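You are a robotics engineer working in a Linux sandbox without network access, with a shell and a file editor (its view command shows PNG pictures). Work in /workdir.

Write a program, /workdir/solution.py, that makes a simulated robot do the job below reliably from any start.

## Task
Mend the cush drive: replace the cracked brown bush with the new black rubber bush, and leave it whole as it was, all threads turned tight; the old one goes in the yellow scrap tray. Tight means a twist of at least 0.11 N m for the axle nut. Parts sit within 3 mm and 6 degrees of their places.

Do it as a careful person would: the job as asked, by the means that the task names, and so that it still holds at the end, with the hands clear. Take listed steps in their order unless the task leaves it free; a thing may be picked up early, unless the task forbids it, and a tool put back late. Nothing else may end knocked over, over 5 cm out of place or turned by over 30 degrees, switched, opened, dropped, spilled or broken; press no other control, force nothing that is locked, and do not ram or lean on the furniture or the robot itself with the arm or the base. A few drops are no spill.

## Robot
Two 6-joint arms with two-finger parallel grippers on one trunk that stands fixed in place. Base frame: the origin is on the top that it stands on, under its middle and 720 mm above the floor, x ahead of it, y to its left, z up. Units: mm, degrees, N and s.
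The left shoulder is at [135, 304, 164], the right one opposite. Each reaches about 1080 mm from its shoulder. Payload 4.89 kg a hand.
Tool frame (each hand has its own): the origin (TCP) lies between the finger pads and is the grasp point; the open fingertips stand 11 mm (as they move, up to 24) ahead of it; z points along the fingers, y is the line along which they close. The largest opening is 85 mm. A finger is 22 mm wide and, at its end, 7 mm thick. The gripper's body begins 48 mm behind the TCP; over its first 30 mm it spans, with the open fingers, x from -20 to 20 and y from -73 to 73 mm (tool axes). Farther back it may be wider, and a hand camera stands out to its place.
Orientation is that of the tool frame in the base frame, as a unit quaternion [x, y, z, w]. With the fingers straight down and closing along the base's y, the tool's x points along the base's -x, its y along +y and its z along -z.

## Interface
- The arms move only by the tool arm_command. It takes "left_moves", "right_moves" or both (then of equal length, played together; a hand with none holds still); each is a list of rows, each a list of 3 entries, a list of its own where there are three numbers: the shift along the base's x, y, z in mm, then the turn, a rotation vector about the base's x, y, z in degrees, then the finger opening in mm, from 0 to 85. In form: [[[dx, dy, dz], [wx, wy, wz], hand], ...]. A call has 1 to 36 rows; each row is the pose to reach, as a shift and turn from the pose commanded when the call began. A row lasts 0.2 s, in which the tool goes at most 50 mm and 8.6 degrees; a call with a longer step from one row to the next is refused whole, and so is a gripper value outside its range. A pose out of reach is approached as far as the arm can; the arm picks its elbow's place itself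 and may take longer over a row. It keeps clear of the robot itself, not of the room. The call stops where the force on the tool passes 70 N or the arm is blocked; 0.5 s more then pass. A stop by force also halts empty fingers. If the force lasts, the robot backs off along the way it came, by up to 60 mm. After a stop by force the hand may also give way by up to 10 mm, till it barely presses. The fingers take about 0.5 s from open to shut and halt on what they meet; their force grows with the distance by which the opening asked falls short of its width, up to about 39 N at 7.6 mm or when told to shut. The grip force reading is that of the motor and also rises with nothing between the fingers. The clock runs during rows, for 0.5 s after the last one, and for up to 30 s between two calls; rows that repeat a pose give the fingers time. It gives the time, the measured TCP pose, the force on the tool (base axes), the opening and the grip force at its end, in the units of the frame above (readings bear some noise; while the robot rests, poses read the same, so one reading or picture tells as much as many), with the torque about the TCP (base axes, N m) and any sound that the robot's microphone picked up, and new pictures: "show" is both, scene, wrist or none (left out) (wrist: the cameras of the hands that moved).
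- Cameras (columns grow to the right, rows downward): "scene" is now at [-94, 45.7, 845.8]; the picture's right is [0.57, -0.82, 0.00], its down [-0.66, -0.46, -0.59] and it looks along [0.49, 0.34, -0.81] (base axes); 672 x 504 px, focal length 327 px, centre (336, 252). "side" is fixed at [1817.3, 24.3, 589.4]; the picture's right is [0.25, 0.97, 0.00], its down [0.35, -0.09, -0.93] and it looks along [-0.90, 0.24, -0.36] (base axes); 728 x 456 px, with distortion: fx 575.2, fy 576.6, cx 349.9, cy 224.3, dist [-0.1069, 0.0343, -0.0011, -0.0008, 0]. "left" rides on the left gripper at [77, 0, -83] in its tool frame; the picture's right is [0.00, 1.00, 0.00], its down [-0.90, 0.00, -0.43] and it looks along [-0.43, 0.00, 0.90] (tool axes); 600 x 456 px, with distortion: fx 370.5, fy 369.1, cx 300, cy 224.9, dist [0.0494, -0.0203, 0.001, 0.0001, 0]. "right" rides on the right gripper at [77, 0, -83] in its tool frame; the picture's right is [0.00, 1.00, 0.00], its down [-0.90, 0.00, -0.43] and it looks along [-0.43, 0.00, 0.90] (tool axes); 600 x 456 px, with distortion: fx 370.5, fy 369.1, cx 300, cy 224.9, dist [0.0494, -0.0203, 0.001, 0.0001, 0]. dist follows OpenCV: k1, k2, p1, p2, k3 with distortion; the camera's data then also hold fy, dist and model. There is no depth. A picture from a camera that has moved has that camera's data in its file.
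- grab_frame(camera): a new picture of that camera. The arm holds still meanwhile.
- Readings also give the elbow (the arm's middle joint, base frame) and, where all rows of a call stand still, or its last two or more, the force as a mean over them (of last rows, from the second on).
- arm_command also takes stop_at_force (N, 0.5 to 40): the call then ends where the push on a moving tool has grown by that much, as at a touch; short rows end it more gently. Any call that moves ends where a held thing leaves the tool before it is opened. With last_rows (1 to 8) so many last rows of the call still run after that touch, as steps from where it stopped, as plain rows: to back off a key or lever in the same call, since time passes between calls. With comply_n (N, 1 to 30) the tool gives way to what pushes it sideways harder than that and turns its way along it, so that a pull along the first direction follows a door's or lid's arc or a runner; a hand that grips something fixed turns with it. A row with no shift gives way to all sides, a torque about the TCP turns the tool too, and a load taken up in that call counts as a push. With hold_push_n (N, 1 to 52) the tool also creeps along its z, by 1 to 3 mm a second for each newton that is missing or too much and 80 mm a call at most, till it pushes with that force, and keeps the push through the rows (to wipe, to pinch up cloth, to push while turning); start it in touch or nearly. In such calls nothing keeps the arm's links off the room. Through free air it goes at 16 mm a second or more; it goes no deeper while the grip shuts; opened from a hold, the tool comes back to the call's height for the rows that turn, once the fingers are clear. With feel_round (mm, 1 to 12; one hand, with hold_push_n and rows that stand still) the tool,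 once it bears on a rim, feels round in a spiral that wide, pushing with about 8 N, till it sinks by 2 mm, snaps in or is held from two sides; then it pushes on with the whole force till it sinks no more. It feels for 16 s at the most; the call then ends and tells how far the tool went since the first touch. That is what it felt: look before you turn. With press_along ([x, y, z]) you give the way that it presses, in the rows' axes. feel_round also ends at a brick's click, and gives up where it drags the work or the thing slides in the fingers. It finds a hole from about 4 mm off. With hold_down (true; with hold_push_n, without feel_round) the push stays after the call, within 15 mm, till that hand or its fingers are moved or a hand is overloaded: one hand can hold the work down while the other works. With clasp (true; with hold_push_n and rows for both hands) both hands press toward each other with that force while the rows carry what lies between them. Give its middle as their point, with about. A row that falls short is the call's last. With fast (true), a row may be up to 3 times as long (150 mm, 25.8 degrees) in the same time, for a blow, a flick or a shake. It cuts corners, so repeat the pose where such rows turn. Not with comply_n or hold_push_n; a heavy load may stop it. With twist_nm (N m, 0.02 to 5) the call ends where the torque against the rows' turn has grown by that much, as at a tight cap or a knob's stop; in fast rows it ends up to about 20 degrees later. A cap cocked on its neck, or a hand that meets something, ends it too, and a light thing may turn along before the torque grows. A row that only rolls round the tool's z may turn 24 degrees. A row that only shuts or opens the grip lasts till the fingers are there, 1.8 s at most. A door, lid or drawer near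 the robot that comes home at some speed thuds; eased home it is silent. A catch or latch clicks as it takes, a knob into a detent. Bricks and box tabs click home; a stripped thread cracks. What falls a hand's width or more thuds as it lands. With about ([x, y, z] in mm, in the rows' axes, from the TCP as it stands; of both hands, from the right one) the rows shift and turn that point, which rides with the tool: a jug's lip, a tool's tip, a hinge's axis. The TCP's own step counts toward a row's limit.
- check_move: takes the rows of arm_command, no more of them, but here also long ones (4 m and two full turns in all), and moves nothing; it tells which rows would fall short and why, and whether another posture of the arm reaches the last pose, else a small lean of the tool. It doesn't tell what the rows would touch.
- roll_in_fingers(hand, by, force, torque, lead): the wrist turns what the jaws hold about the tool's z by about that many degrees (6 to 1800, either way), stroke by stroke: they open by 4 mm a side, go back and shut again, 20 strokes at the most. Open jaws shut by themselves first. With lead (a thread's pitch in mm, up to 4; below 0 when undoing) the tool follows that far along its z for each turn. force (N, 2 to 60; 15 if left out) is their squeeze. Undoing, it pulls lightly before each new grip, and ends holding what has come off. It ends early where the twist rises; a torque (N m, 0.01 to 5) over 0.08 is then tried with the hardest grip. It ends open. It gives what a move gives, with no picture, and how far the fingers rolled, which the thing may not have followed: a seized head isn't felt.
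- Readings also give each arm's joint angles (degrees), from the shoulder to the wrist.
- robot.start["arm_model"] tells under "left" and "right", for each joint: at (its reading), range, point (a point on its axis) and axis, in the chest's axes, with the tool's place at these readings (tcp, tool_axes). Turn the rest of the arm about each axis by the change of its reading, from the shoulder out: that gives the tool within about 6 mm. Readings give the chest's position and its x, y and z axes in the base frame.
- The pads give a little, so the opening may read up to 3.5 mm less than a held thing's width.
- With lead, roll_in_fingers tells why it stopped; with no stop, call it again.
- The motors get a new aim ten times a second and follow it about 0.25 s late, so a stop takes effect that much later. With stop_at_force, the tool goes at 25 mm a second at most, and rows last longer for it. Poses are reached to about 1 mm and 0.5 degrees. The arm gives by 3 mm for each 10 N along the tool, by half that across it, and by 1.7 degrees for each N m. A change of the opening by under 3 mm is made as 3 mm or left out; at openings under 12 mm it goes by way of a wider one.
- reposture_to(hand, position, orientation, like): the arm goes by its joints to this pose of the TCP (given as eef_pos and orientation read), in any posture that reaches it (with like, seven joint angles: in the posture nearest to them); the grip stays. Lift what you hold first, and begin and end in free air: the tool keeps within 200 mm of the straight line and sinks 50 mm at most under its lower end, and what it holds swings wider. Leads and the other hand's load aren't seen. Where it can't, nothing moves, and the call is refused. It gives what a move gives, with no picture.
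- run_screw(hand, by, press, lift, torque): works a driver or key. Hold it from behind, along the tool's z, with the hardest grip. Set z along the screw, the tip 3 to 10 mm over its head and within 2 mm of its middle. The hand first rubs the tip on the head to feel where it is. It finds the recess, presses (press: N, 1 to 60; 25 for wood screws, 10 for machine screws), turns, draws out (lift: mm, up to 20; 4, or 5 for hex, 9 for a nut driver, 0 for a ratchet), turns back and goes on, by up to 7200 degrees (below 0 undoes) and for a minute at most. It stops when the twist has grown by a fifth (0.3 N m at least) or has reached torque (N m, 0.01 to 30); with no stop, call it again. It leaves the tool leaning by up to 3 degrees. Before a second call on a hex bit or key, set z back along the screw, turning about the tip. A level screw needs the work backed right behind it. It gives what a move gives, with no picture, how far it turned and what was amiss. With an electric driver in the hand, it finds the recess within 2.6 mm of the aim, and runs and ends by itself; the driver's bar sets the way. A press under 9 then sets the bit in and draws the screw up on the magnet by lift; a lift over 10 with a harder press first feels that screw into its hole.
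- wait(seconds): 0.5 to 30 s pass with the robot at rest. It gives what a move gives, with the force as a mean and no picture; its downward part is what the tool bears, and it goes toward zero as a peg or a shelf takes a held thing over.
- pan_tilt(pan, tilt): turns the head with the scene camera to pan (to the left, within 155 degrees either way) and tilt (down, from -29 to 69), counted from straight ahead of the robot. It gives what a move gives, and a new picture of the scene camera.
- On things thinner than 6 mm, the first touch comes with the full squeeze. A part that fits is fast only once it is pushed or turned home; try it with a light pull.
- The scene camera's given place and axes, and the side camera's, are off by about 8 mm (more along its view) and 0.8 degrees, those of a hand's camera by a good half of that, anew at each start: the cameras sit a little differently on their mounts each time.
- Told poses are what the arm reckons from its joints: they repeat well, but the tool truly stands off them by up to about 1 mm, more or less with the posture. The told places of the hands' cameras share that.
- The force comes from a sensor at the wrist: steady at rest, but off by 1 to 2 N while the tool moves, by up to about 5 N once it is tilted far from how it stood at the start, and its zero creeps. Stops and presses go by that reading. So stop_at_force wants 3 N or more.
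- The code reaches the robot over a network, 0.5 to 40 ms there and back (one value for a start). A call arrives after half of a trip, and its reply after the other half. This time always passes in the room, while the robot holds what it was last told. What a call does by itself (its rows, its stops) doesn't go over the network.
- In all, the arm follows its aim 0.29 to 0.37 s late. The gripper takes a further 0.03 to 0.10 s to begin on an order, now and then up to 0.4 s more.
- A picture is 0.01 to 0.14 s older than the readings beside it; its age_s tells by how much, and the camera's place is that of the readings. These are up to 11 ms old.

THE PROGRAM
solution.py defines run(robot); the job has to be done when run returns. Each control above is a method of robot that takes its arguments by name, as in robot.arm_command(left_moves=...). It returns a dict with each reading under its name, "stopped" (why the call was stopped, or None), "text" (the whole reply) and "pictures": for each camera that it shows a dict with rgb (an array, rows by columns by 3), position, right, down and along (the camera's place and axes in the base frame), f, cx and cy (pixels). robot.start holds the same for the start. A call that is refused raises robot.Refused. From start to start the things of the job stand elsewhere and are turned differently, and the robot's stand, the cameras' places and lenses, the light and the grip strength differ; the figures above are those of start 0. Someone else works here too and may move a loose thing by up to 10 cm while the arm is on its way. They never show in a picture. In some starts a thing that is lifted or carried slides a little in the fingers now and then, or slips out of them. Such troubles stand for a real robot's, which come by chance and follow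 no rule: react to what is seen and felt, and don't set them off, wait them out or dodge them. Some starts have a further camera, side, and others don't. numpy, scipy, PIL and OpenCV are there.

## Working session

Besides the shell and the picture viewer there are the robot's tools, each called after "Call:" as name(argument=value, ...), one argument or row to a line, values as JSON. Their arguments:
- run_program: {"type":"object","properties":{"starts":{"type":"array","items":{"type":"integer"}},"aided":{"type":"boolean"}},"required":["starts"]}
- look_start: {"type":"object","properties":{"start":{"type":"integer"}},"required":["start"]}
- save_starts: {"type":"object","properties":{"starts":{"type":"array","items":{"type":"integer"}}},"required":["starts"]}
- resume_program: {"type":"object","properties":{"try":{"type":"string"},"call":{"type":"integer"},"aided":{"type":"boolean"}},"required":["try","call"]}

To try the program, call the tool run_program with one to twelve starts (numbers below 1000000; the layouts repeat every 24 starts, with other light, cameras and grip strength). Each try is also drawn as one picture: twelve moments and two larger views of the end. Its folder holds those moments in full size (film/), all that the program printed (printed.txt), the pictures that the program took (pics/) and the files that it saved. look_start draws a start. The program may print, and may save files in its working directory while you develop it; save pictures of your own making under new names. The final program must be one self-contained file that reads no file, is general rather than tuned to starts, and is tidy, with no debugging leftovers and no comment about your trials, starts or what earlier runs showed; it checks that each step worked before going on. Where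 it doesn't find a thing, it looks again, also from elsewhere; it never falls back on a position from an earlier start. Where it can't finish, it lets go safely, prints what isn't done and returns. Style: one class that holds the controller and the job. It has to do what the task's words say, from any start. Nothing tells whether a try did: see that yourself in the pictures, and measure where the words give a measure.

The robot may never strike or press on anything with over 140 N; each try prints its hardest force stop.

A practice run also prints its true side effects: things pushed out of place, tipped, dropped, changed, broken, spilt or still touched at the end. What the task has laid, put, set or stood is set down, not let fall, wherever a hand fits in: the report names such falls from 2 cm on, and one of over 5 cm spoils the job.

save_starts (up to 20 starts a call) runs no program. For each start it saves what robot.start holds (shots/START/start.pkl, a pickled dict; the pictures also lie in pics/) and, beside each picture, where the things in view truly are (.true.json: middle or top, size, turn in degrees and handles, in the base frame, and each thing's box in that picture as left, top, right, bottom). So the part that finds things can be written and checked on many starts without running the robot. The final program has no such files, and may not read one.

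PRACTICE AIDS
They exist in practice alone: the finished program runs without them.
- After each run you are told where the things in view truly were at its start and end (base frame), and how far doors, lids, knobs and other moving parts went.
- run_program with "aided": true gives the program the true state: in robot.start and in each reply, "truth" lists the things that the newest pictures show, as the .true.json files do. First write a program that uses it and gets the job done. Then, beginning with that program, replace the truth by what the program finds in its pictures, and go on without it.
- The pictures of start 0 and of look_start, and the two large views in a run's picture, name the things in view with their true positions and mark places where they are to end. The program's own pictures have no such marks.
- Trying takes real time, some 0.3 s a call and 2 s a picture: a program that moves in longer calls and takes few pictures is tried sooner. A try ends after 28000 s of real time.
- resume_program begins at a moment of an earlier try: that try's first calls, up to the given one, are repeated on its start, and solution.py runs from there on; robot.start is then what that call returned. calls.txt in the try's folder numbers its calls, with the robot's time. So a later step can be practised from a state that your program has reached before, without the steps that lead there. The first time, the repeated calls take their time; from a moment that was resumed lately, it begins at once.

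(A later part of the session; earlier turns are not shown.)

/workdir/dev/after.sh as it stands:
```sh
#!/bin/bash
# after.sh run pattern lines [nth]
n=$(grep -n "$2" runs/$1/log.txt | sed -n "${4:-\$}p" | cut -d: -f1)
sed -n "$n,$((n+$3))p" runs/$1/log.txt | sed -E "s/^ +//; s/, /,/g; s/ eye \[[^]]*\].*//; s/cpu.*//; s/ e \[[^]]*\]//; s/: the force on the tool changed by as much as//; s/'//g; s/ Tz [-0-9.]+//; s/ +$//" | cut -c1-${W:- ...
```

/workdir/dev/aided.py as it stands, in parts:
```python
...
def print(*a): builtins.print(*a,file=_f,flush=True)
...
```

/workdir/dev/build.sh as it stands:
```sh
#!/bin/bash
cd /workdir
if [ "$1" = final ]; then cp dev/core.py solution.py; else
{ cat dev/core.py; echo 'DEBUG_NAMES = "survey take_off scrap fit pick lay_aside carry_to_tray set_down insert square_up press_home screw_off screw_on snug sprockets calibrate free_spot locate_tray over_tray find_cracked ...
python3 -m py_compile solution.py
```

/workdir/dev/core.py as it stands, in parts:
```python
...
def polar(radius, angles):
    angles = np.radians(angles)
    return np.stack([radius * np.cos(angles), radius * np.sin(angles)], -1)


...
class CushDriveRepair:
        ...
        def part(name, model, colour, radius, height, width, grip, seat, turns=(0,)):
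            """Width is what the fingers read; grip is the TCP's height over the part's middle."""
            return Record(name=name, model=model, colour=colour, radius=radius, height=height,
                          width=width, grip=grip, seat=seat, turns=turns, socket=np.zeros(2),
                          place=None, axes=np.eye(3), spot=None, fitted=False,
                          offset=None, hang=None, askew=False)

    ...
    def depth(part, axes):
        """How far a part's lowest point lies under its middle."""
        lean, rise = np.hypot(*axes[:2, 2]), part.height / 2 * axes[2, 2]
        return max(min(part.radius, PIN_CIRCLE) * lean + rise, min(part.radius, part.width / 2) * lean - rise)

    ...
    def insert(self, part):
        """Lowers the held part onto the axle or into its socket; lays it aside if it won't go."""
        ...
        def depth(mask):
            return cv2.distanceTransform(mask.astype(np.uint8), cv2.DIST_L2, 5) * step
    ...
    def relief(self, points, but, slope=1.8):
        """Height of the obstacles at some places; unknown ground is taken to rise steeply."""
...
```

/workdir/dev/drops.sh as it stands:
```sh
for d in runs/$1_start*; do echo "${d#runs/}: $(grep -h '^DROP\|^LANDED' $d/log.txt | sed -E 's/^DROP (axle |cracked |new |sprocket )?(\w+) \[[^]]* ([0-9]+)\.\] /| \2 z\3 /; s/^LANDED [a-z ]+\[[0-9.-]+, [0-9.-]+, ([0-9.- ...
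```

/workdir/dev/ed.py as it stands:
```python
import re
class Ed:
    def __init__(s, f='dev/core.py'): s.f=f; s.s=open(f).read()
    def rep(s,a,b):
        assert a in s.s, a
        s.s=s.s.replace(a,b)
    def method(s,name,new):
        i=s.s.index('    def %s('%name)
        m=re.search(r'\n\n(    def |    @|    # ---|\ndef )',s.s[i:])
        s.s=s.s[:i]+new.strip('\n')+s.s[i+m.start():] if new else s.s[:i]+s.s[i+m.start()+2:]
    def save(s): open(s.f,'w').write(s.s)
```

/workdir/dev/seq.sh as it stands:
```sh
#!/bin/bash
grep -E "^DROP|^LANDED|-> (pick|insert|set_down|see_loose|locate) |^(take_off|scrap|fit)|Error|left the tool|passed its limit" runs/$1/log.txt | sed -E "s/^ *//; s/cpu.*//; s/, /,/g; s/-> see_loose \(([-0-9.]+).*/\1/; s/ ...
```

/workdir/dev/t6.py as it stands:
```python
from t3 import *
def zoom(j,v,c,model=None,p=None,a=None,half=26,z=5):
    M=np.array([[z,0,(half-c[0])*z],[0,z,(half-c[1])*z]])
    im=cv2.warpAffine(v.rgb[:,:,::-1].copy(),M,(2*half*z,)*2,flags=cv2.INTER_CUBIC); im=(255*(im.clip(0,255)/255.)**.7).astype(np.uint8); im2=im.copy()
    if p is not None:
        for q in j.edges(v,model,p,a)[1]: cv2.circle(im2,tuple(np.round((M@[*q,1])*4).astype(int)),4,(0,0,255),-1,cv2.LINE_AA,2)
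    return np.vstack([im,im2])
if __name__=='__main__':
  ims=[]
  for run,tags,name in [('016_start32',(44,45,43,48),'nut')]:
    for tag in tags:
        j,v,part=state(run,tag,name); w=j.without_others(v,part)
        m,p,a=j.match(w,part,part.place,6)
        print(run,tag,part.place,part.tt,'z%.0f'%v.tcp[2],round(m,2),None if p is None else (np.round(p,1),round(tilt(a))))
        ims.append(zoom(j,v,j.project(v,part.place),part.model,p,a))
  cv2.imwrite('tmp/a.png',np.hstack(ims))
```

Call:
run_program(
  starts=[90,91,92,93,94,95,96,97,98,99],
  aided=true,
)

```text
start 90: the program ran to its end; ended at 637 s after 326 calls; force stops 0; side effects: none; picture: runs/027_start90/film.png
truly, at the start (base frame, mm): sprocket carrier middle [700.0, 375.0, 59.0], turned 0.0 degrees; wheel spacer middle [700.0, 375.0, 83.0], turned 0.0 degrees; thick axle washer middle [700.0, 375.0, 93.0], turned 0.0 degrees; black rubber bush middle [672.0, 347.0, 44.0], turned 0.0 degrees; black rubber bush middle [591.0, 318.0, 12.0], turned -76.0 degrees; axle nut middle [700.0, 375.0, 102.0], turned 0.0 degrees; scrap top [920.0, 375.0, 4.0], turned 0.0 degrees
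truly, at the end (base frame, mm): sprocket carrier middle [700.0, 375.0, 59.0], turned 0.0 degrees; wheel spacer middle [700.0, 375.0, 83.0], turned 0.0 degrees; thick axle washer middle [700.0, 375.0, 93.0], turned 0.0 degrees; black rubber bush middle [672.0, 347.0, 44.0], turned 0.0 degrees; black rubber bush middle [728.0, 347.0, 44.0], turned -122.0 degrees; axle nut middle [700.0, 375.0, 102.0], turned -94.0 degrees; cracked brown bush middle [924.0, 374.0, 16.0], turned 45.0 degrees; scrap top [920.0, 375.0, 4.0], turned 0.0 degrees; yellow scrap tray middle [920.0, 375.0, 15.0], turned 0.0 degrees; leaflet middle [807.0, 724.0, 133.0], turned 8.0 degrees
The cush drive is mended and the axle nut is tight.

start 91: the program ran to its end; ended at 668 s after 342 calls; force stops 0; side effects: none; picture: runs/027_start91/film.png
truly, at the start (base frame, mm): sprocket carrier middle [700.0, 375.0, 59.0], turned 0.0 degrees; wheel spacer middle [700.0, 375.0, 83.0], turned 0.0 degrees; thick axle washer middle [700.0, 375.0, 93.0], turned 0.0 degrees; black rubber bush middle [482.0, 413.0, 12.0], turned -142.0 degrees; axle nut middle [700.0, 375.0, 102.0], turned 0.0 degrees; cracked brown bush middle [728.0, 347.0, 44.0], turned 0.0 degrees; scrap top [920.0, 375.0, 4.0], turned 0.0 degrees; leaflet middle [593.0, 706.0, 133.0], turned 5.0 degrees
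truly, at the end (base frame, mm): sprocket carrier middle [700.0, 375.0, 59.0], turned 0.0 degrees; wheel spacer middle [700.0, 375.0, 83.0], turned 0.0 degrees; thick axle washer middle [700.0, 375.0, 93.0], turned 0.0 degrees; black rubber bush middle [728.0, 347.0, 44.0], turned 173.0 degrees; axle nut middle [700.0, 375.0, 102.0], turned -93.0 degrees; cracked brown bush middle [926.0, 375.0, 17.0], turned -90.0 degrees; scrap top [920.0, 375.0, 4.0], turned 0.0 degrees; yellow scrap tray middle [920.0, 375.0, 15.0], turned 0.0 degrees; leaflet middle [593.0, 706.0, 133.0], turned 5.0 degrees
The cush drive is mended and the axle nut is tight.

start 92: the program ran to its end; ended at 834 s after 381 calls; force stops 0; side effects: none; picture: runs/027_start92/film.png
truly, at the start (base frame, mm): sprocket carrier middle [700.0, 375.0, 59.0], turned 0.0 degrees; wheel spacer middle [700.0, 375.0, 83.0], turned 0.0 degrees; thick axle washer middle [700.0, 375.0, 93.0], turned 0.0 degrees; black rubber bush middle [728.0, 403.0, 44.0], turned 0.0 degrees; black rubber bush middle [404.0, 422.0, 12.0], turned 1.0 degrees; axle nut middle [700.0, 375.0, 102.0], turned 0.0 degrees; cracked brown bush middle [728.0, 347.0, 44.0], turned 0.0 degrees; scrap top [920.0, 375.0, 4.0], turned 0.0 degrees
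truly, at the end (base frame, mm): sprocket carrier middle [700.0, 375.0, 59.0], turned 0.0 degrees; wheel spacer middle [700.0, 375.0, 83.0], turned 0.0 degrees; thick axle washer middle [700.0, 375.0, 93.0], turned -47.0 degrees; black rubber bush middle [728.0, 403.0, 44.0], turned 0.0 degrees; black rubber bush middle [728.0, 347.0, 44.0], turned -87.0 degrees; axle nut middle [700.0, 375.0, 102.0], turned -95.0 degrees; cracked brown bush middle [875.0, 344.0, 21.0], turned -10.0 degrees; scrap top [920.0, 375.0, 4.0], turned 0.0 degrees; leaflet middle [828.0, 578.0, 133.0], turned -2.0 degrees; yellow scrap tray middle [920.0, 375.0, 15.0], turned 0.0 degrees
The cush drive is mended and the axle nut is tight.

start 93: the program ran to its end; ended at 595 s after 311 calls; force stops 0; side effects: none; picture: runs/027_start93/film.png
truly, at the start (base frame, mm): sprocket carrier middle [700.0, 375.0, 59.0], turned 0.0 degrees; wheel spacer middle [700.0, 375.0, 83.0], turned 0.0 degrees; thick axle washer middle [700.0, 375.0, 93.0], turned 0.0 degrees; black rubber bush middle [672.0, 347.0, 44.0], turned 0.0 degrees; black rubber bush middle [607.0, 449.0, 12.0], turned -134.0 degrees; axle nut middle [700.0, 375.0, 102.0], turned 0.0 degrees; scrap top [920.0, 375.0, 4.0], turned 0.0 degrees; leaflet middle [676.0, 670.0, 133.0], turned -2.0 degrees
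truly, at the end (base frame, mm): 
The cush drive is mended and the axle nut is tight.

start 94: the program ran to its end; ended at 665 s after 337 calls; force stops 0; side effects: none; picture: runs/027_start94/film.png
truly, at the start (base frame, mm): sprocket carrier middle [700.0, 375.0, 59.0], turned 0.0 degrees; wheel spacer middle [700.0, 375.0, 83.0], turned 0.0 degrees; thick axle washer middle [700.0, 375.0, 93.0], turned 0.0 degrees; black rubber bush middle [592.0, 452.0, 12.0], turned 21.0 degrees; axle nut middle [700.0, 375.0, 102.0], turned 0.0 degrees; scrap top [920.0, 375.0, 4.0], turned 0.0 degrees; leaflet middle [695.0, 677.0, 133.0], turned -19.0 degrees
truly, at the end (base frame, mm): sprocket carrier middle [700.0, 375.0, 59.0], turned 0.0 degrees; wheel spacer middle [700.0, 375.0, 83.0], turned -1.0 degrees; thick axle washer middle [700.0, 375.0, 93.0], turned 0.0 degrees; black rubber bush middle [728.0, 347.0, 44.0], turned -25.0 degrees; axle nut middle [700.0, 375.0, 102.0], turned 73.0 degrees; cracked brown bush middle [922.0, 376.0, 16.0], turned 45.0 degrees; scrap top [920.0, 375.0, 4.0], turned 0.0 degrees; leaflet middle [695.0, 677.0, 133.0], turned -19.0 degrees; yellow scrap tray middle [920.0, 375.0, 15.0], turned 0.0 degrees
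The cush drive is mended and the axle nut is tight.

start 95: the program ran to its end; ended at 540 s after 296 calls; force stops 0; side effects: none; picture: runs/027_start95/film.png
truly, at the start (base frame, mm): sprocket carrier middle [700.0, 375.0, 59.0], turned 0.0 degrees; wheel spacer middle [700.0, 375.0, 83.0], turned 0.0 degrees; thick axle washer middle [700.0, 375.0, 93.0], turned 0.0 degrees; black rubber bush middle [538.0, 453.0, 12.0], turned 16.0 degrees; axle nut middle [700.0, 375.0, 102.0], turned 0.0 degrees; cracked brown bush middle [728.0, 347.0, 44.0], turned 0.0 degrees; scrap top [920.0, 375.0, 4.0], turned 0.0 degrees
truly, at the end (base frame, mm): sprocket carrier middle [700.0, 375.0, 59.0], turned 0.0 degrees; wheel spacer middle [700.0, 375.0, 83.0], turned 0.0 degrees; thick axle washer middle [700.0, 375.0, 93.0], turned 0.0 degrees; black rubber bush middle [728.0, 347.0, 44.0], turned -29.0 degrees; axle nut middle [700.0, 375.0, 102.0], turned -92.0 degrees; cracked brown bush middle [925.0, 375.0, 16.0], turned 45.0 degrees; scrap top [920.0, 375.0, 4.0], turned 0.0 degrees; leaflet middle [809.0, 642.0, 133.0], turned -6.0 degrees; yellow scrap tray middle [920.0, 375.0, 15.0], turned 0.0 degrees
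The cush drive is mended and the axle nut is tight.

start 96: the program ran to its end; ended at 337 s after 165 calls; force stops 0; side effects: none; picture: runs/027_start96/film.png
truly, at the start (base frame, mm): sprocket carrier middle [700.0, 375.0, 59.0], turned 0.0 degrees; wheel spacer middle [700.0, 375.0, 83.0], turned 0.0 degrees; thick axle washer middle [700.0, 375.0, 93.0], turned 0.0 degrees; black rubber bush middle [728.0, 403.0, 44.0], turned 0.0 degrees; black rubber bush middle [795.0, 260.0, 12.0], turned 150.0 degrees; axle nut middle [700.0, 375.0, 102.0], turned 0.0 degrees; cracked brown bush middle [728.0, 347.0, 44.0], turned 0.0 degrees; scrap top [920.0, 375.0, 4.0], turned 0.0 degrees; leaflet middle [789.0, 634.0, 133.0], turned 12.0 degrees
truly, at the end (base frame, mm): sprocket carrier middle [700.0, 375.0, 59.0], turned 0.0 degrees; wheel spacer middle [612.0, 351.0, 11.0], turned -137.0 degrees; thick axle washer middle [575.0, 255.0, 4.0], turned 77.0 degrees; black rubber bush middle [728.0, 403.0, 44.0], turned 0.0 degrees; black rubber bush middle [795.0, 260.0, 12.0], turned 150.0 degrees; axle nut middle [388.0, 393.0, 6.0], turned 90.0 degrees; cracked brown bush middle [728.0, 347.0, 44.0], turned 0.0 degrees; scrap top [920.0, 375.0, 4.0], turned 0.0 degrees; leaflet middle [789.0, 634.0, 133.0], turned 12.0 degrees; yellow scrap tray middle [920.0, 375.0, 15.0], turned 0.0 degrees
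Stopped: the spacer can't be laid aside. Not done: take off the spacer; take off the sprocket carrier; put the cracked bush in the tray; fit the new bush; fit the sprocket carrier; fit the spacer; fit the washer; fit the axle nut.

start 97: the program ran to its end; ended at 588 s after 310 calls; force stops 0; side effects: none; picture: runs/027_start97/film.png
truly, at the start (base frame, mm): sprocket carrier middle [700.0, 375.0, 59.0], turned 0.0 degrees; wheel spacer middle [700.0, 375.0, 83.0], turned 0.0 degrees; thick axle washer middle [700.0, 375.0, 93.0], turned 0.0 degrees; black rubber bush middle [735.0, 250.0, 12.0], turned -64.0 degrees; axle nut middle [700.0, 375.0, 102.0], turned 0.0 degrees; cracked brown bush middle [728.0, 347.0, 44.0], turned 0.0 degrees; scrap top [920.0, 375.0, 4.0], turned 0.0 degrees; leaflet middle [750.0, 671.0, 133.0], turned 13.0 degrees
truly, at the end (base frame, mm): sprocket carrier middle [700.0, 375.0, 59.0], turned -1.0 degrees; wheel spacer middle [700.0, 375.0, 83.0], turned -9.0 degrees; thick axle washer middle [700.0, 375.0, 93.0], turned 3.0 degrees; black rubber bush middle [728.0, 347.0, 44.0], turned -109.0 degrees; axle nut middle [700.0, 375.0, 102.0], turned 74.0 degrees; cracked brown bush middle [924.0, 374.0, 16.0], turned 35.0 degrees; scrap top [920.0, 375.0, 4.0], turned 0.0 degrees; leaflet middle [750.0, 671.0, 133.0], turned 13.0 degrees; yellow scrap tray middle [920.0, 375.0, 15.0], turned 0.0 degrees
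The cush drive is mended and the axle nut is tight.

start 98: the program ran to its end; ended at 1279 s after 518 calls; force stops 0; side effects: cd spacer on the floor; picture: runs/027_start98/film.png
truly, at the start (base frame, mm): sprocket carrier middle [700.0, 375.0, 59.0], turned 0.0 degrees; wheel spacer middle [700.0, 375.0, 83.0], turned 0.0 degrees; thick axle washer middle [700.0, 375.0, 93.0], turned 0.0 degrees; black rubber bush middle [556.0, 406.0, 12.0], turned 130.0 degrees; axle nut middle [700.0, 375.0, 102.0], turned 0.0 degrees; cracked brown bush middle [728.0, 347.0, 44.0], turned 0.0 degrees; scrap top [920.0, 375.0, 4.0], turned 0.0 degrees; leaflet middle [693.0, 691.0, 133.0], turned 3.0 degrees
truly, at the end (base frame, mm): sprocket carrier middle [700.0, 375.0, 59.0], turned 0.0 degrees; wheel spacer middle [901.0, 774.0, -708.0], turned -122.0 degrees; thick axle washer middle [385.0, 395.0, 4.0], turned 1.0 degrees; black rubber bush middle [556.0, 406.0, 12.0], turned 130.0 degrees; axle nut middle [835.0, 276.0, 6.0], turned 90.0 degrees; cracked brown bush middle [728.0, 347.0, 44.0], turned 0.0 degrees; scrap top [921.0, 375.0, 4.0], turned 0.0 degrees; yellow scrap tray middle [921.0, 375.0, 15.0], turned 0.0 degrees; leaflet middle [700.0, 741.0, 133.0], turned -4.0 degrees
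Stopped: the spacer can't be laid aside. Not done: take off the spacer; take off the sprocket carrier; put the cracked bush in the tray; fit the new bush; fit the sprocket carrier; fit the spacer; fit the washer; fit the axle nut.

start 99: the program ran to its end; ended at 651 s after 334 calls; force stops 0; side effects: none; picture: runs/027_start99/film.png
truly, at the start (base frame, mm): sprocket carrier middle [700.0, 375.0, 59.0], turned 0.0 degrees; wheel spacer middle [700.0, 375.0, 83.0], turned 0.0 degrees; thick axle washer middle [700.0, 375.0, 93.0], turned 0.0 degrees; black rubber bush middle [428.0, 442.0, 12.0], turned 89.0 degrees; axle nut middle [700.0, 375.0, 102.0], turned 0.0 degrees; cracked brown bush middle [728.0, 347.0, 44.0], turned 0.0 degrees; scrap top [920.0, 375.0, 4.0], turned 0.0 degrees; leaflet middle [619.0, 618.0, 133.0], turned 6.0 degrees
truly, at the end (base frame, mm): sprocket carrier middle [700.0, 375.0, 59.0], turned 0.0 degrees; wheel spacer middle [700.0, 375.0, 83.0], turned 2.0 degrees; thick axle washer middle [700.0, 375.0, 93.0], turned -1.0 degrees; black rubber bush middle [729.0, 346.0, 44.0], turned 61.0 degrees; axle nut middle [700.0, 375.0, 102.0], turned -104.0 degrees; cracked brown bush middle [924.0, 374.0, 16.0], turned 45.0 degrees; scrap top [920.0, 375.0, 4.0], turned 0.0 degrees; leaflet middle [619.0, 618.0, 133.0], turned 6.0 degrees; yellow scrap tray middle [920.0, 375.0, 15.0], turned 0.0 degrees
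The cush drive is mended and the axle nut is tight.
```

```bash
cd /workdir; dev/drops.sh 027; for n in 92 96 98; do echo "== $n"; dev/seq.sh 027_start$n | cut -c1-800; done; W=150 dev/after.sh 027_start96 "LANDED spacer" 400 | grep -A9 "^pick" | grep -v "^--\|^locate\|^see_\|^PIC\|^match\|^-> match" | head -40
```

```text
027_start90: | washer z107 r=77 → z70 r=55 t0 | carrier z130 r=117 → z24 r=133 t12 | carrier z167 r=78 → z27 r=122 t19 
027_start91: | nut z77 r=239 → z6 r=222 t0 | bush z87 r=126 → z12 r=129 t0 | bush z87 r=182 → z13 r=157 t90 | carrier z96 r=182 → z18 r=200 t0 | nut z111 r=100 → z6 r=119 t0 
027_start92: | washer z144 r=38 → z4 r=242 t180 | carrier z130 r=128 → z26 r=121 t17 | bush z87 r=131 → z13 r=138 t90 | bush z79 r=222 → z21 r=177 t119 | bush z89 r=112 → z37 r=134 t0 
027_start93: | washer z73 r=217 → z4 r=200 t0 | bush z87 r=123 → z13 r=134 t90 | spacer z74 r=229 
027_start94: | carrier z96 r=187 → z18 r=187 t0 | carrier z168 r=56 → z28 r=112 t21 | nut z148 r=0 → z72 r=63 t0 | nut z77 r=143 → z6 r=118 t0 
027_start95: | spacer z74 r=266 → z6 r=235 t0 | carrier z130 r=136 → z18 r=157 t0 
027_start96: | washer z99 r=116 → z4 r=103 t0 | spacer z108 r=94 → z11 r=91 t153 
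027_start97: | nut z112 r=57 → z75 r=33 t13 | spacer z145 r=19 → z72 r=46 t0 | spacer z76 r=196 → z6 r=175 t0 
027_start98: | spacer z142 r=39 → z-708 r=54 t90 
027_start99: | spacer z74 r=273 → z6 r=250 t0 | bush z88 r=115 → z13 r=126 t90 | spacer z74 r=136 → z6 r=152 t0 | nut z147 r=0 → z6 r=248 t0 
== 92
take_off washer: @700,375,92t0T P DROP <516,218,4t180> 0.00 0.28 0.00 0.34 0.98 @516,217,3t0F
take_off carrier: @700,375,59t0T P DROP <590,425,26t17> 0.00 0.54 @591,424,23t15F P S 0.90 @516,376,18t0F
scrap : @728,347,44t0T P DROP <838,388,13t90> 0.00 0.41 0.00 0.32 0.00 0.24 0.32 @837,388,13t89F P DROP <875,344,21t119> 0.00 0.59 @874,344,21t62F
fit bush: 0.86 @403,422,12t0F P DROP I! <568,395,37t0> 0.00 0.73 @567,395,36t0F P S 0.85 @394,357,12t0F P I
== 96
take_off washer: @699,374,92t0T P DROP <600,347,4t0> 0.00 0.98 @599,346,3t0F P S 0.98 @573,254,3t0F
take_off spacer: @699,374,83t0T P DROP <612,351,11t153> 0.00 0.89 @610,351,6t0F P! 0.83 @610,351,6t0F P! 0.77 @610,351,6t0F P! 0.71 @610,351,6t0F P! 0.64 @610,351,6t0F P! 0.58 @610,351,6t0F P! 0.52 0.36 @610,351,6t0F P! 
== 98
take_off spacer: @700,374,83t0T P DROP <689,428,-708t90> 0.27 0.37 0.31 0.37 0.29 0.40 0.00 0.33 0.00 0.00 @634,300,20t67F P! 0.00 0.00 0.00 0.37 0.39 0.35 0.00 -0.06 0.00 0.00 0.30 @650,609,38t87F P! 0.40 0.00 0.26 0.36 0.33 0.36 0.18 0.00 0.27 0.00 0.35 @650,628,33t86F P! 0.41 0.00 0.00 0.25 0.00 0.40 0.00 0.00 0.21 0.39 @651,641,31t85F P! 0.00 0.27 0.00 0.00 0.25 0.27 0.00 0.00 0.39 0.30 0.00 @626,441,19t70F P! 0.00 0.29 0.39 0.00 0.35 0.00 0.25 0.00 0.29 0.00 0.00 @979,412,17t78F P! 0.38 0.33 0.29 0.00 0.00 0.00 0.23 0.00 0.00 0.33 0.27 0.00 @979,412,17t76F P! 
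pick (spacer)
. 239.5 [611.0,351.6,139.8] y15.0 F [0.6,-0.7,1.1] o 37.6
. 246.1 [610.6,351.0,30.5] y15.0 F [0.3,0.7,1.4] o 37.6 {stop_at_force: 8} row 29
-> pick False
. 247.8 [610.1,351.5,144.5] y15.0 F [0.3,-0.3,-0.7] o 37.6
. 248.9 [610.2,351.5,144.5] y14.4 F [0.7,-0.4,-0.7] o 85.2
pick (spacer)
. 250.2 [610.3,351.3,139.0] y15.0 F [0.5,-0.2,0.1] o 37.2
. 256.9 [610.4,351.1,30.2] y15.0 F [0.2,-0.3,1.4] o 37.2 {stop_at_force: 8} row 29
-> pick False
. 258.6 [610.1,350.9,144.3] y15.0 F [0.2,-0.2,-0.4] o 37.2
. 260.4 [610.2,350.9,144.3] y14.6 F [0.0,0.1,-0.5] o 85.2
pick (spacer)
. 262.4 [610.3,350.8,139.4] y15.0 F [0.6,-0.1,0.2] o 36.8
. 269.0 [610.3,351.0,30.4] y15.0 F [0.2,-0.7,2.0] o 36.8 {stop_at_force: 8} row 29
-> pick False
. 270.7 [609.9,350.5,145.0] y15.0 F [-0.2,-1.0,0.0] o 36.8
. 271.8 [609.9,350.5,145.0] y14.6 F [0.4,-1.1,-0.1] o 85.2
pick (spacer)
. 273.7 [610.9,351.2,139.0] y-15.0 F [-0.2,-1.4,0.0] o 37.2
. 277.5 [611.0,351.0,87.5] y-15.0 F [0.2,-0.7,2.8] o 37.2 {stop_at_force: 8} row 16
-> pick False
. 278.8 [609.9,350.9,144.6] y-15.0 F [0.5,-1.0,0.0] o 37.2
. 280.5 [610.4,351.1,144.6] y14.7 F [-0.5,-0.5,-0.1] o 85.2
pick (spacer)
. 281.9 [610.8,351.2,138.1] y15.0 F [0.0,-0.8,0.3] o 37.2
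. 288.4 [610.5,351.3,30.4] y15.0 F [0.7,-0.5,0.7] o 37.2 {stop_at_force: 8} row 29
-> pick False
. 290.1 [609.6,350.8,144.7] y15.0 F [0.7,-1.3,0.2] o 37.6
. 291.9 [610.1,351.5,144.8] y14.5 F [0.2,0.0,-0.5] o 85.2
pick (spacer)
. 294.0 [609.7,351.4,138.7] y15.0 F [0.2,-1.4,0.4] o 37.2
. 300.7 [609.8,351.0,30.3] y15.0 F [-0.3,0.4,1.5] o 37.2 {stop_at_force: 8} row 29
-> pick False
. 302.4 [609.9,350.7,144.2] y15.0 F [0.2,-0.5,0.0] o 37.2
. 304.2 [609.9,350.8,145.0] y14.6 F [0.6,-0.2,0.0] o 85.2
pick (spacer)
. 327.3 [626.2,521.0,266.6] y70.0 F [0.8,-0.6,0.4] o 85.2
. 331.2 [611.1,351.2,139.4] y-15.0 F [1.2,-0.8,0.8] o 36.8
. 335.0 [610.9,351.0,87.6] y-15.0 F [0.0,-1.4,2.2] o 36.8 {stop_at_force: 8} row 16
```

```bash
cd /workdir; cat > tmp/edit10.py <<'EOF'
import sys; sys.path.insert(0,'dev')
from ed import Ed
e=Ed()
e.rep('(8 if part.askew else 4)','(8 if part.askew else 6)')
e.rep('''        return max(merits) * (not sunk), place, axes
''','''        under = self.relief(place[:2] + polar(part.radius, np.arange(0, 360, 20)), part, 0).max()
        afloat = place[2] > max(resting, under + self.depth(part, axes)) + 10
        return max(merits) * (not sunk and not afloat), place, axes
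''')
e.save()
EOF
python3 tmp/edit10.py; cat dev/t7.py | head -30; timeout 560 python3 dev/t7.py
```

```text
from t6 import *
ims=[]
for run,tags,name in [('016_start32',(44,45),'nut'),('016_start32',(53,54),'nut'),('015_start15',(9,10),'nut'),('015_start16',(9,10),'nut'),('015_start14',(29,30),'nut'),('015_start8',(24,25),'old_bush'),('015_start17',(21,22),'old_bush')]:
    j,v,part=state(run,tags[0],name); v2=load(j,f'runs/{run}/{tags[1]:02d}_*'); vs=[j.without_others(x,part) for x in (v,v2)]
    t=time.time(); m,p,a=j.match(vs[0],part,part.place if tags[0]!=53 else np.array([689.4,498.7,13.3]),15)
    if p is None: print(run,'none'); continue
    m2,p2,a2=j.match_both(vs,part,p)
    print(run,tags,part.place,part.tt,round(m,2),np.round(p,1),round(tilt(a)),'|',round(m2,2),np.round(p2,1),round(tilt(a2)),'%.1fs'%(time.time()-t))
016_start32 (44, 45) [530. 477.  10.] 110 0.4 [525.4 479.    6. ] 175 | 0.42 [530.4 477.8   9.8] 108 1.3s
016_start32 (53, 54) [530. 477.  10.] 110 0.27 [692.6 500.3   9.9] 109 | 0.29 [693.4 498.6   9.9] 109 1.3s
015_start15 (9, 10) [740. 353.  76.] 110 0.25 [740.5 353.5  75.6] 110 | 0.41 [741.3 352.5  75.8] 104 1.3s
015_start16 (9, 10) [674. 351.  76.] 20 0.41 [674.  351.8  76.5] 22 | 0.4 [674.4 352.9  74.6] 15 1.2s
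015_start14 (29, 30) [756. 366.  76.] 110 0.6 [756.6 367.   75.6] 113 | 0.58 [756.6 366.6  75.7] 111 1.3s
015_start8 (24, 25) [725. 346.  53.] 43 0.49 [730.9 344.5  59. ] 89 | 0.61 [725.4 346.3  51.2] 42 1.0s
015_start17 (21, 22) [880. 366.  17.] 90 0.62 [881.4 365.   17. ] 96 | 0.0 [883.2 362.5   3.8] 88 1.0s
```

```bash
cd /workdir; cp dev/core.py dev/core_v3.py; dev/build.sh final; cmp solution.py dev/core.py
```

```text
(no output)
```

Call:
run_program(
  starts=[100,101,102,103,104,105,106,107,108,109,110,111],
)

```text
start 100: the program ran to its end; ended at 501 s after 266 calls; force stops 0; side effects: none; picture: runs/028_start100/film.png
truly, at the start (base frame, mm): sprocket carrier middle [700.0, 425.0, 59.0], turned 0.0 degrees; wheel spacer middle [700.0, 425.0, 83.0], turned 0.0 degrees; thick axle washer middle [700.0, 425.0, 93.0], turned 0.0 degrees; black rubber bush middle [728.0, 453.0, 44.0], turned 0.0 degrees; black rubber bush middle [672.0, 397.0, 44.0], turned 0.0 degrees; black rubber bush middle [585.0, 341.0, 12.0], turned -88.0 degrees; axle nut middle [700.0, 425.0, 102.0], turned 0.0 degrees; cracked brown bush middle [728.0, 397.0, 44.0], turned 0.0 degrees; scrap top [920.0, 425.0, 4.0], turned 0.0 degrees; leaflet middle [572.0, 753.0, 133.0], turned 5.0 degrees
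truly, at the end (base frame, mm): sprocket carrier middle [700.0, 425.0, 59.0], turned 0.0 degrees; wheel spacer middle [700.0, 425.0, 83.0], turned 0.0 degrees; thick axle washer middle [700.0, 425.0, 93.0], turned 0.0 degrees; black rubber bush middle [728.0, 453.0, 44.0], turned 0.0 degrees; black rubber bush middle [728.0, 397.0, 44.0], turned -132.0 degrees; axle nut middle [700.0, 425.0, 102.0], turned -89.0 degrees; cracked brown bush middle [923.0, 425.0, 16.0], turned 45.0 degrees; scrap top [920.0, 425.0, 4.0], turned 0.0 degrees; yellow scrap tray middle [920.0, 425.0, 15.0], turned 0.0 degrees; leaflet middle [572.0, 753.0, 133.0], turned 5.0 degrees
The cush drive is mended and the axle nut is tight.

start 101: the program ran to its end; ended at 467 s after 253 calls; force stops 0; side effects: none; picture: runs/028_start101/film.png
truly, at the start (base frame, mm): sprocket carrier middle [700.0, 375.0, 59.0], turned 0.0 degrees; wheel spacer middle [700.0, 375.0, 83.0], turned 0.0 degrees; thick axle washer middle [700.0, 375.0, 93.0], turned 0.0 degrees; black rubber bush middle [672.0, 347.0, 44.0], turned 0.0 degrees; black rubber bush middle [520.0, 324.0, 12.0], turned 134.0 degrees; axle nut middle [700.0, 375.0, 102.0], turned 0.0 degrees; scrap top [920.0, 375.0, 4.0], turned 0.0 degrees
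truly, at the end (base frame, mm): sprocket carrier middle [700.0, 375.0, 59.0], turned 0.0 degrees; wheel spacer middle [700.0, 375.0, 83.0], turned 0.0 degrees; thick axle washer middle [700.0, 375.0, 93.0], turned 0.0 degrees; black rubber bush middle [672.0, 347.0, 44.0], turned 0.0 degrees; black rubber bush middle [728.0, 347.0, 44.0], turned 89.0 degrees; axle nut middle [700.0, 375.0, 102.0], turned -93.0 degrees; cracked brown bush middle [923.0, 375.0, 16.0], turned 45.0 degrees; scrap top [920.0, 375.0, 4.0], turned 0.0 degrees; yellow scrap tray middle [920.0, 375.0, 15.0], turned 0.0 degrees; leaflet middle [738.0, 689.0, 133.0], turned -16.0 degrees
The cush drive is mended and the axle nut is tight.

start 102: the program ran to its end; ended at 492 s after 258 calls; force stops 0; side effects: none; picture: runs/028_start102/film.png
truly, at the start (base frame, mm): sprocket carrier middle [700.0, 375.0, 59.0], turned 0.0 degrees; wheel spacer middle [700.0, 375.0, 83.0], turned 0.0 degrees; thick axle washer middle [700.0, 375.0, 93.0], turned 0.0 degrees; black rubber bush middle [707.0, 261.0, 12.0], turned -71.0 degrees; axle nut middle [700.0, 375.0, 102.0], turned 0.0 degrees; cracked brown bush middle [728.0, 347.0, 44.0], turned 0.0 degrees; scrap top [920.0, 375.0, 4.0], turned 0.0 degrees
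truly, at the end (base frame, mm): sprocket carrier middle [700.0, 375.0, 59.0], turned 0.0 degrees; wheel spacer middle [700.0, 375.0, 83.0], turned -1.0 degrees; thick axle washer middle [700.0, 375.0, 93.0], turned -1.0 degrees; black rubber bush middle [728.0, 347.0, 44.0], turned -70.0 degrees; axle nut middle [700.0, 375.0, 102.0], turned -93.0 degrees; cracked brown bush middle [922.0, 376.0, 16.0], turned 45.0 degrees; scrap top [920.0, 375.0, 4.0], turned 0.0 degrees; leaflet middle [754.0, 658.0, 133.0], turned -6.0 degrees; yellow scrap tray middle [920.0, 375.0, 15.0], turned 0.0 degrees
The cush drive is mended and the axle nut is tight.

start 103: the program ran to its end; ended at 468 s after 256 calls; force stops 0; side effects: none; picture: runs/028_start103/film.png
truly, at the start (base frame, mm): sprocket carrier middle [700.0, 375.0, 59.0], turned 0.0 degrees; wheel spacer middle [700.0, 375.0, 83.0], turned 0.0 degrees; thick axle washer middle [700.0, 375.0, 93.0], turned 0.0 degrees; black rubber bush middle [672.0, 347.0, 44.0], turned 0.0 degrees; black rubber bush middle [435.0, 372.0, 12.0], turned -116.0 degrees; axle nut middle [700.0, 375.0, 102.0], turned 0.0 degrees; cracked brown bush middle [728.0, 347.0, 44.0], turned 0.0 degrees; scrap top [920.0, 375.0, 4.0], turned 0.0 degrees; leaflet middle [741.0, 645.0, 133.0], turned -5.0 degrees
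truly, at the end (base frame, mm): sprocket carrier middle [700.0, 375.0, 59.0], turned 0.0 degrees; wheel spacer middle [700.0, 375.0, 83.0], turned 0.0 degrees; thick axle washer middle [700.0, 375.0, 93.0], turned 0.0 degrees; black rubber bush middle [728.0, 347.0, 44.0], turned -161.0 degrees; axle nut middle [700.0, 375.0, 102.0], turned -95.0 degrees; cracked brown bush middle [925.0, 375.0, 16.0], turned 45.0 degrees; scrap top [920.0, 375.0, 4.0], turned 0.0 degrees; leaflet middle [741.0, 645.0, 133.0], turned -5.0 degrees; yellow scrap tray middle [920.0, 375.0, 15.0], turned 0.0 degrees
The cush drive is mended and the axle nut is tight.

start 104: the program ran to its end; ended at 495 s after 267 calls; force stops 0; side effects: none; picture: runs/028_start104/film.png
truly, at the start (base frame, mm): sprocket carrier middle [700.0, 375.0, 59.0], turned 0.0 degrees; wheel spacer middle [700.0, 375.0, 83.0], turned 0.0 degrees; thick axle washer middle [700.0, 375.0, 93.0], turned 0.0 degrees; black rubber bush middle [672.0, 403.0, 44.0], turned 0.0 degrees; black rubber bush middle [672.0, 347.0, 44.0], turned 0.0 degrees; black rubber bush middle [498.0, 267.0, 12.0], turned 7.0 degrees; axle nut middle [700.0, 375.0, 102.0], turned 0.0 degrees; scrap top [920.0, 375.0, 4.0], turned 0.0 degrees; leaflet middle [701.0, 586.0, 133.0], turned -1.0 degrees
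truly, at the end (base frame, mm): sprocket carrier middle [700.0, 375.0, 59.0], turned 0.0 degrees; wheel spacer middle [700.0, 375.0, 83.0], turned 0.0 degrees; thick axle washer middle [700.0, 375.0, 93.0], turned -1.0 degrees; black rubber bush middle [672.0, 403.0, 44.0], turned 0.0 degrees; black rubber bush middle [672.0, 347.0, 44.0], turned 0.0 degrees; black rubber bush middle [728.0, 347.0, 44.0], turned -34.0 degrees; axle nut middle [700.0, 375.0, 102.0], turned -35.0 degrees; cracked brown bush middle [922.0, 375.0, 16.0], turned 45.0 degrees; scrap top [920.0, 375.0, 4.0], turned 0.0 degrees; leaflet middle [701.0, 586.0, 133.0], turned -1.0 degrees; yellow scrap tray middle [920.0, 375.0, 15.0], turned 0.0 degrees
The cush drive is mended and the axle nut is tight.

start 105: the program ran to its end; ended at 493 s after 257 calls; force stops 0; side effects: none; picture: runs/028_start105/film.png
truly, at the start (base frame, mm): sprocket carrier middle [700.0, 375.0, 59.0], turned 0.0 degrees; wheel spacer middle [700.0, 375.0, 83.0], turned 0.0 degrees; thick axle washer middle [700.0, 375.0, 93.0], turned 0.0 degrees; black rubber bush middle [672.0, 403.0, 44.0], turned 0.0 degrees; black rubber bush middle [672.0, 347.0, 44.0], turned 0.0 degrees; black rubber bush middle [624.0, 281.0, 12.0], turned -120.0 degrees; axle nut middle [700.0, 375.0, 102.0], turned 0.0 degrees; scrap top [920.0, 375.0, 4.0], turned 0.0 degrees; leaflet middle [761.0, 660.0, 133.0], turned 12.0 degrees
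truly, at the end (base frame, mm): sprocket carrier middle [700.0, 375.0, 59.0], turned 0.0 degrees; wheel spacer middle [700.0, 375.0, 83.0], turned 0.0 degrees; thick axle washer middle [700.0, 375.0, 93.0], turned 0.0 degrees; black rubber bush middle [672.0, 403.0, 44.0], turned 0.0 degrees; black rubber bush middle [672.0, 347.0, 44.0], turned 0.0 degrees; black rubber bush middle [728.0, 347.0, 44.0], turned -165.0 degrees; axle nut middle [700.0, 375.0, 102.0], turned -94.0 degrees; cracked brown bush middle [924.0, 374.0, 16.0], turned 45.0 degrees; scrap top [920.0, 375.0, 4.0], turned 0.0 degrees; leaflet middle [761.0, 660.0, 133.0], turned 12.0 degrees; yellow scrap tray middle [920.0, 375.0, 15.0], turned 0.0 degrees
The cush drive is mended and the axle nut is tight.

start 106: the program ran to its end; ended at 484 s after 258 calls; force stops 0; side effects: none; picture: runs/028_start106/film.png
truly, at the start (base frame, mm): sprocket carrier middle [700.0, 375.0, 59.0], turned 0.0 degrees; wheel spacer middle [700.0, 375.0, 83.0], turned 0.0 degrees; thick axle washer middle [700.0, 375.0, 93.0], turned 0.0 degrees; black rubber bush middle [728.0, 403.0, 44.0], turned 0.0 degrees; black rubber bush middle [481.0, 336.0, 12.0], turned -45.0 degrees; axle nut middle [700.0, 375.0, 102.0], turned 0.0 degrees; cracked brown bush middle [728.0, 347.0, 44.0], turned 0.0 degrees; scrap top [920.0, 375.0, 4.0], turned 0.0 degrees; leaflet middle [678.0, 663.0, 133.0], turned 7.0 degrees
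truly, at the end (base frame, mm): sprocket carrier middle [700.0, 375.0, 59.0], turned 0.0 degrees; wheel spacer middle [700.0, 375.0, 83.0], turned 0.0 degrees; thick axle washer middle [700.0, 375.0, 93.0], turned 0.0 degrees; black rubber bush middle [728.0, 403.0, 44.0], turned 0.0 degrees; black rubber bush middle [728.0, 347.0, 44.0], turned -75.0 degrees; axle nut middle [700.0, 375.0, 102.0], turned -94.0 degrees; cracked brown bush middle [924.0, 377.0, 16.0], turned 45.0 degrees; scrap top [920.0, 375.0, 4.0], turned 0.0 degrees; leaflet middle [678.0, 663.0, 133.0], turned 7.0 degrees; yellow scrap tray middle [920.0, 375.0, 15.0], turned 0.0 degrees
The cush drive is mended and the axle nut is tight.

start 107: the program ran to its end; ended at 463 s after 254 calls; force stops 0; side effects: none; picture: runs/028_start107/film.png
truly, at the start (base frame, mm): sprocket carrier middle [700.0, 375.0, 59.0], turned 0.0 degrees; wheel spacer middle [700.0, 375.0, 83.0], turned 0.0 degrees; thick axle washer middle [700.0, 375.0, 93.0], turned 0.0 degrees; black rubber bush middle [672.0, 347.0, 44.0], turned 0.0 degrees; black rubber bush middle [513.0, 382.0, 12.0], turned 97.0 degrees; axle nut middle [700.0, 375.0, 102.0], turned 0.0 degrees; cracked brown bush middle [728.0, 347.0, 44.0], turned 0.0 degrees; scrap top [920.0, 375.0, 4.0], turned 0.0 degrees
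truly, at the end (base frame, mm): sprocket carrier middle [700.0, 375.0, 59.0], turned 0.0 degrees; wheel spacer middle [700.0, 375.0, 83.0], turned -1.0 degrees; thick axle washer middle [700.0, 375.0, 93.0], turned 0.0 degrees; black rubber bush middle [672.0, 347.0, 44.0], turned 0.0 degrees; black rubber bush middle [728.0, 347.0, 44.0], turned 53.0 degrees; axle nut middle [700.0, 375.0, 102.0], turned -94.0 degrees; cracked brown bush middle [924.0, 374.0, 16.0], turned 45.0 degrees; scrap top [920.0, 375.0, 4.0], turned 0.0 degrees; leaflet middle [804.0, 626.0, 133.0], turned -13.0 degrees; yellow scrap tray middle [920.0, 375.0, 15.0], turned 0.0 degrees
The cush drive is mended and the axle nut is tight.

start 108: the program ran to its end; ended at 475 s after 261 calls; force stops 0; side effects: none; picture: runs/028_start108/film.png
truly, at the start (base frame, mm): sprocket carrier middle [700.0, 375.0, 59.0], turned 0.0 degrees; wheel spacer middle [700.0, 375.0, 83.0], turned 0.0 degrees; thick axle washer middle [700.0, 375.0, 93.0], turned 0.0 degrees; black rubber bush middle [728.0, 403.0, 44.0], turned 0.0 degrees; black rubber bush middle [388.0, 364.0, 12.0], turned 117.0 degrees; axle nut middle [700.0, 375.0, 102.0], turned 0.0 degrees; cracked brown bush middle [728.0, 347.0, 44.0], turned 0.0 degrees; scrap top [920.0, 375.0, 4.0], turned 0.0 degrees; leaflet middle [678.0, 694.0, 133.0], turned 20.0 degrees
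truly, at the end (base frame, mm): sprocket carrier middle [700.0, 375.0, 59.0], turned 0.0 degrees; wheel spacer middle [700.0, 375.0, 83.0], turned 0.0 degrees; thick axle washer middle [700.0, 375.0, 93.0], turned 0.0 degrees; black rubber bush middle [728.0, 403.0, 44.0], turned 0.0 degrees; black rubber bush middle [728.0, 347.0, 44.0], turned 75.0 degrees; axle nut middle [700.0, 375.0, 102.0], turned -93.0 degrees; cracked brown bush middle [924.0, 374.0, 16.0], turned 45.0 degrees; scrap top [920.0, 375.0, 4.0], turned 0.0 degrees; yellow scrap tray middle [920.0, 375.0, 15.0], turned 0.0 degrees; leaflet middle [678.0, 694.0, 133.0], turned 20.0 degrees
The cush drive is mended and the axle nut is tight.

start 109: the program ran to its end; ended at 531 s after 285 calls; force stops 0; side effects: none; picture: runs/028_start109/film.png
truly, at the start (base frame, mm): sprocket carrier middle [700.0, 375.0, 59.0], turned 0.0 degrees; wheel spacer middle [700.0, 375.0, 83.0], turned 0.0 degrees; thick axle washer middle [700.0, 375.0, 93.0], turned 0.0 degrees; black rubber bush middle [728.0, 403.0, 44.0], turned 0.0 degrees; black rubber bush middle [672.0, 347.0, 44.0], turned 0.0 degrees; black rubber bush middle [565.0, 337.0, 12.0], turned 72.0 degrees; axle nut middle [700.0, 375.0, 102.0], turned 0.0 degrees; cracked brown bush middle [728.0, 347.0, 44.0], turned 0.0 degrees; scrap top [920.0, 375.0, 4.0], turned 0.0 degrees; leaflet middle [638.0, 700.0, 133.0], turned -3.0 degrees
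truly, at the end (base frame, mm): sprocket carrier middle [700.0, 375.0, 59.0], turned 0.0 degrees; wheel spacer middle [700.0, 375.0, 83.0], turned 153.0 degrees; thick axle washer middle [700.0, 375.0, 93.0], turned 4.0 degrees; black rubber bush middle [728.0, 403.0, 44.0], turned 0.0 degrees; black rubber bush middle [728.0, 347.0, 44.0], turned -165.0 degrees; axle nut middle [700.0, 375.0, 102.0], turned -95.0 degrees; cracked brown bush middle [924.0, 375.0, 16.0], turned 45.0 degrees; scrap top [920.0, 375.0, 4.0], turned 0.0 degrees; yellow scrap tray middle [920.0, 375.0, 15.0], turned 0.0 degrees; leaflet middle [638.0, 700.0, 133.0], turned -3.0 degrees
The cush drive is mended and the axle nut is tight.

start 110: the program ran to its end; ended at 515 s after 272 calls; force stops 0; side effects: none; picture: runs/028_start110/film.png
truly, at the start (base frame, mm): sprocket carrier middle [700.0, 375.0, 59.0], turned 0.0 degrees; wheel spacer middle [700.0, 375.0, 83.0], turned 0.0 degrees; thick axle washer middle [700.0, 375.0, 93.0], turned 0.0 degrees; black rubber bush middle [794.0, 382.0, 12.0], turned -128.0 degrees; axle nut middle [700.0, 375.0, 102.0], turned 0.0 degrees; cracked brown bush middle [728.0, 347.0, 44.0], turned 0.0 degrees; scrap top [920.0, 375.0, 4.0], turned 0.0 degrees; leaflet middle [578.0, 688.0, 133.0], turned 4.0 degrees
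truly, at the end (base frame, mm): sprocket carrier middle [700.0, 375.0, 59.0], turned 0.0 degrees; wheel spacer middle [700.0, 375.0, 83.0], turned 0.0 degrees; thick axle washer middle [700.0, 375.0, 93.0], turned 1.0 degrees; black rubber bush middle [728.0, 347.0, 44.0], turned 23.0 degrees; axle nut middle [700.0, 375.0, 102.0], turned -98.0 degrees; cracked brown bush middle [923.0, 375.0, 16.0], turned 45.0 degrees; scrap top [920.0, 375.0, 4.0], turned 0.0 degrees; yellow scrap tray middle [920.0, 375.0, 15.0], turned 0.0 degrees; leaflet middle [578.0, 688.0, 133.0], turned 4.0 degrees
The cush drive is mended and the axle nut is tight.

start 111: the program ran to its end; ended at 494 s after 256 calls; force stops 0; side effects: none; picture: runs/028_start111/film.png
truly, at the start (base frame, mm): sprocket carrier middle [700.0, 375.0, 59.0], turned 0.0 degrees; wheel spacer middle [700.0, 375.0, 83.0], turned 0.0 degrees; thick axle washer middle [700.0, 375.0, 93.0], turned 0.0 degrees; black rubber bush middle [672.0, 347.0, 44.0], turned 0.0 degrees; black rubber bush middle [658.0, 276.0, 12.0], turned 20.0 degrees; axle nut middle [700.0, 375.0, 102.0], turned 0.0 degrees; scrap top [920.0, 375.0, 4.0], turned 0.0 degrees; leaflet middle [602.0, 646.0, 133.0], turned -4.0 degrees
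truly, at the end (base frame, mm): sprocket carrier middle [700.0, 375.0, 59.0], turned 0.0 degrees; wheel spacer middle [700.0, 375.0, 83.0], turned 0.0 degrees; thick axle washer middle [700.0, 375.0, 93.0], turned -1.0 degrees; black rubber bush middle [672.0, 347.0, 44.0], turned 0.0 degrees; black rubber bush middle [728.0, 347.0, 44.0], turned -69.0 degrees; axle nut middle [700.0, 375.0, 102.0], turned -94.0 degrees; cracked brown bush middle [923.0, 377.0, 16.0], turned 45.0 degrees; scrap top [920.0, 375.0, 4.0], turned 0.0 degrees; leaflet middle [602.0, 646.0, 133.0], turned -4.0 degrees; yellow scrap tray middle [920.0, 375.0, 15.0], turned 0.0 degrees
The cush drive is mended and the axle nut is tight.
```

```bash
cd /workdir && cmp solution.py dev/core.py && echo same && python -c "import ast;ast.parse(open('solution.py').read());print('parses')" && wc -l solution.py && ls runs | tail -16 && for s in 100 104 109 110; do echo == $s; cat runs/028_start$s/printed.txt; ls runs/028_start$s; done
```

```text
same
parses
1271 solution.py
027_start96
027_start97
027_start98
027_start99
028_start100
028_start101
028_start102
028_start103
028_start104
028_start105
028_start106
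028_start107
028_start108
028_start109
028_start110
028_start111
== 100
The cush drive is mended and the axle nut is tight.
calls.txt
film
film.png
pics
printed.txt
solution.py
== 104
The cush drive is mended and the axle nut is tight.
calls.txt
film
film.png
pics
printed.txt
solution.py
== 109
The cush drive is mended and the axle nut is tight.
calls.txt
film
film.png
pics
printed.txt
solution.py
== 110
The cush drive is mended and the axle nut is tight.
calls.txt
film
film.png
pics
printed.txt
solution.py
```

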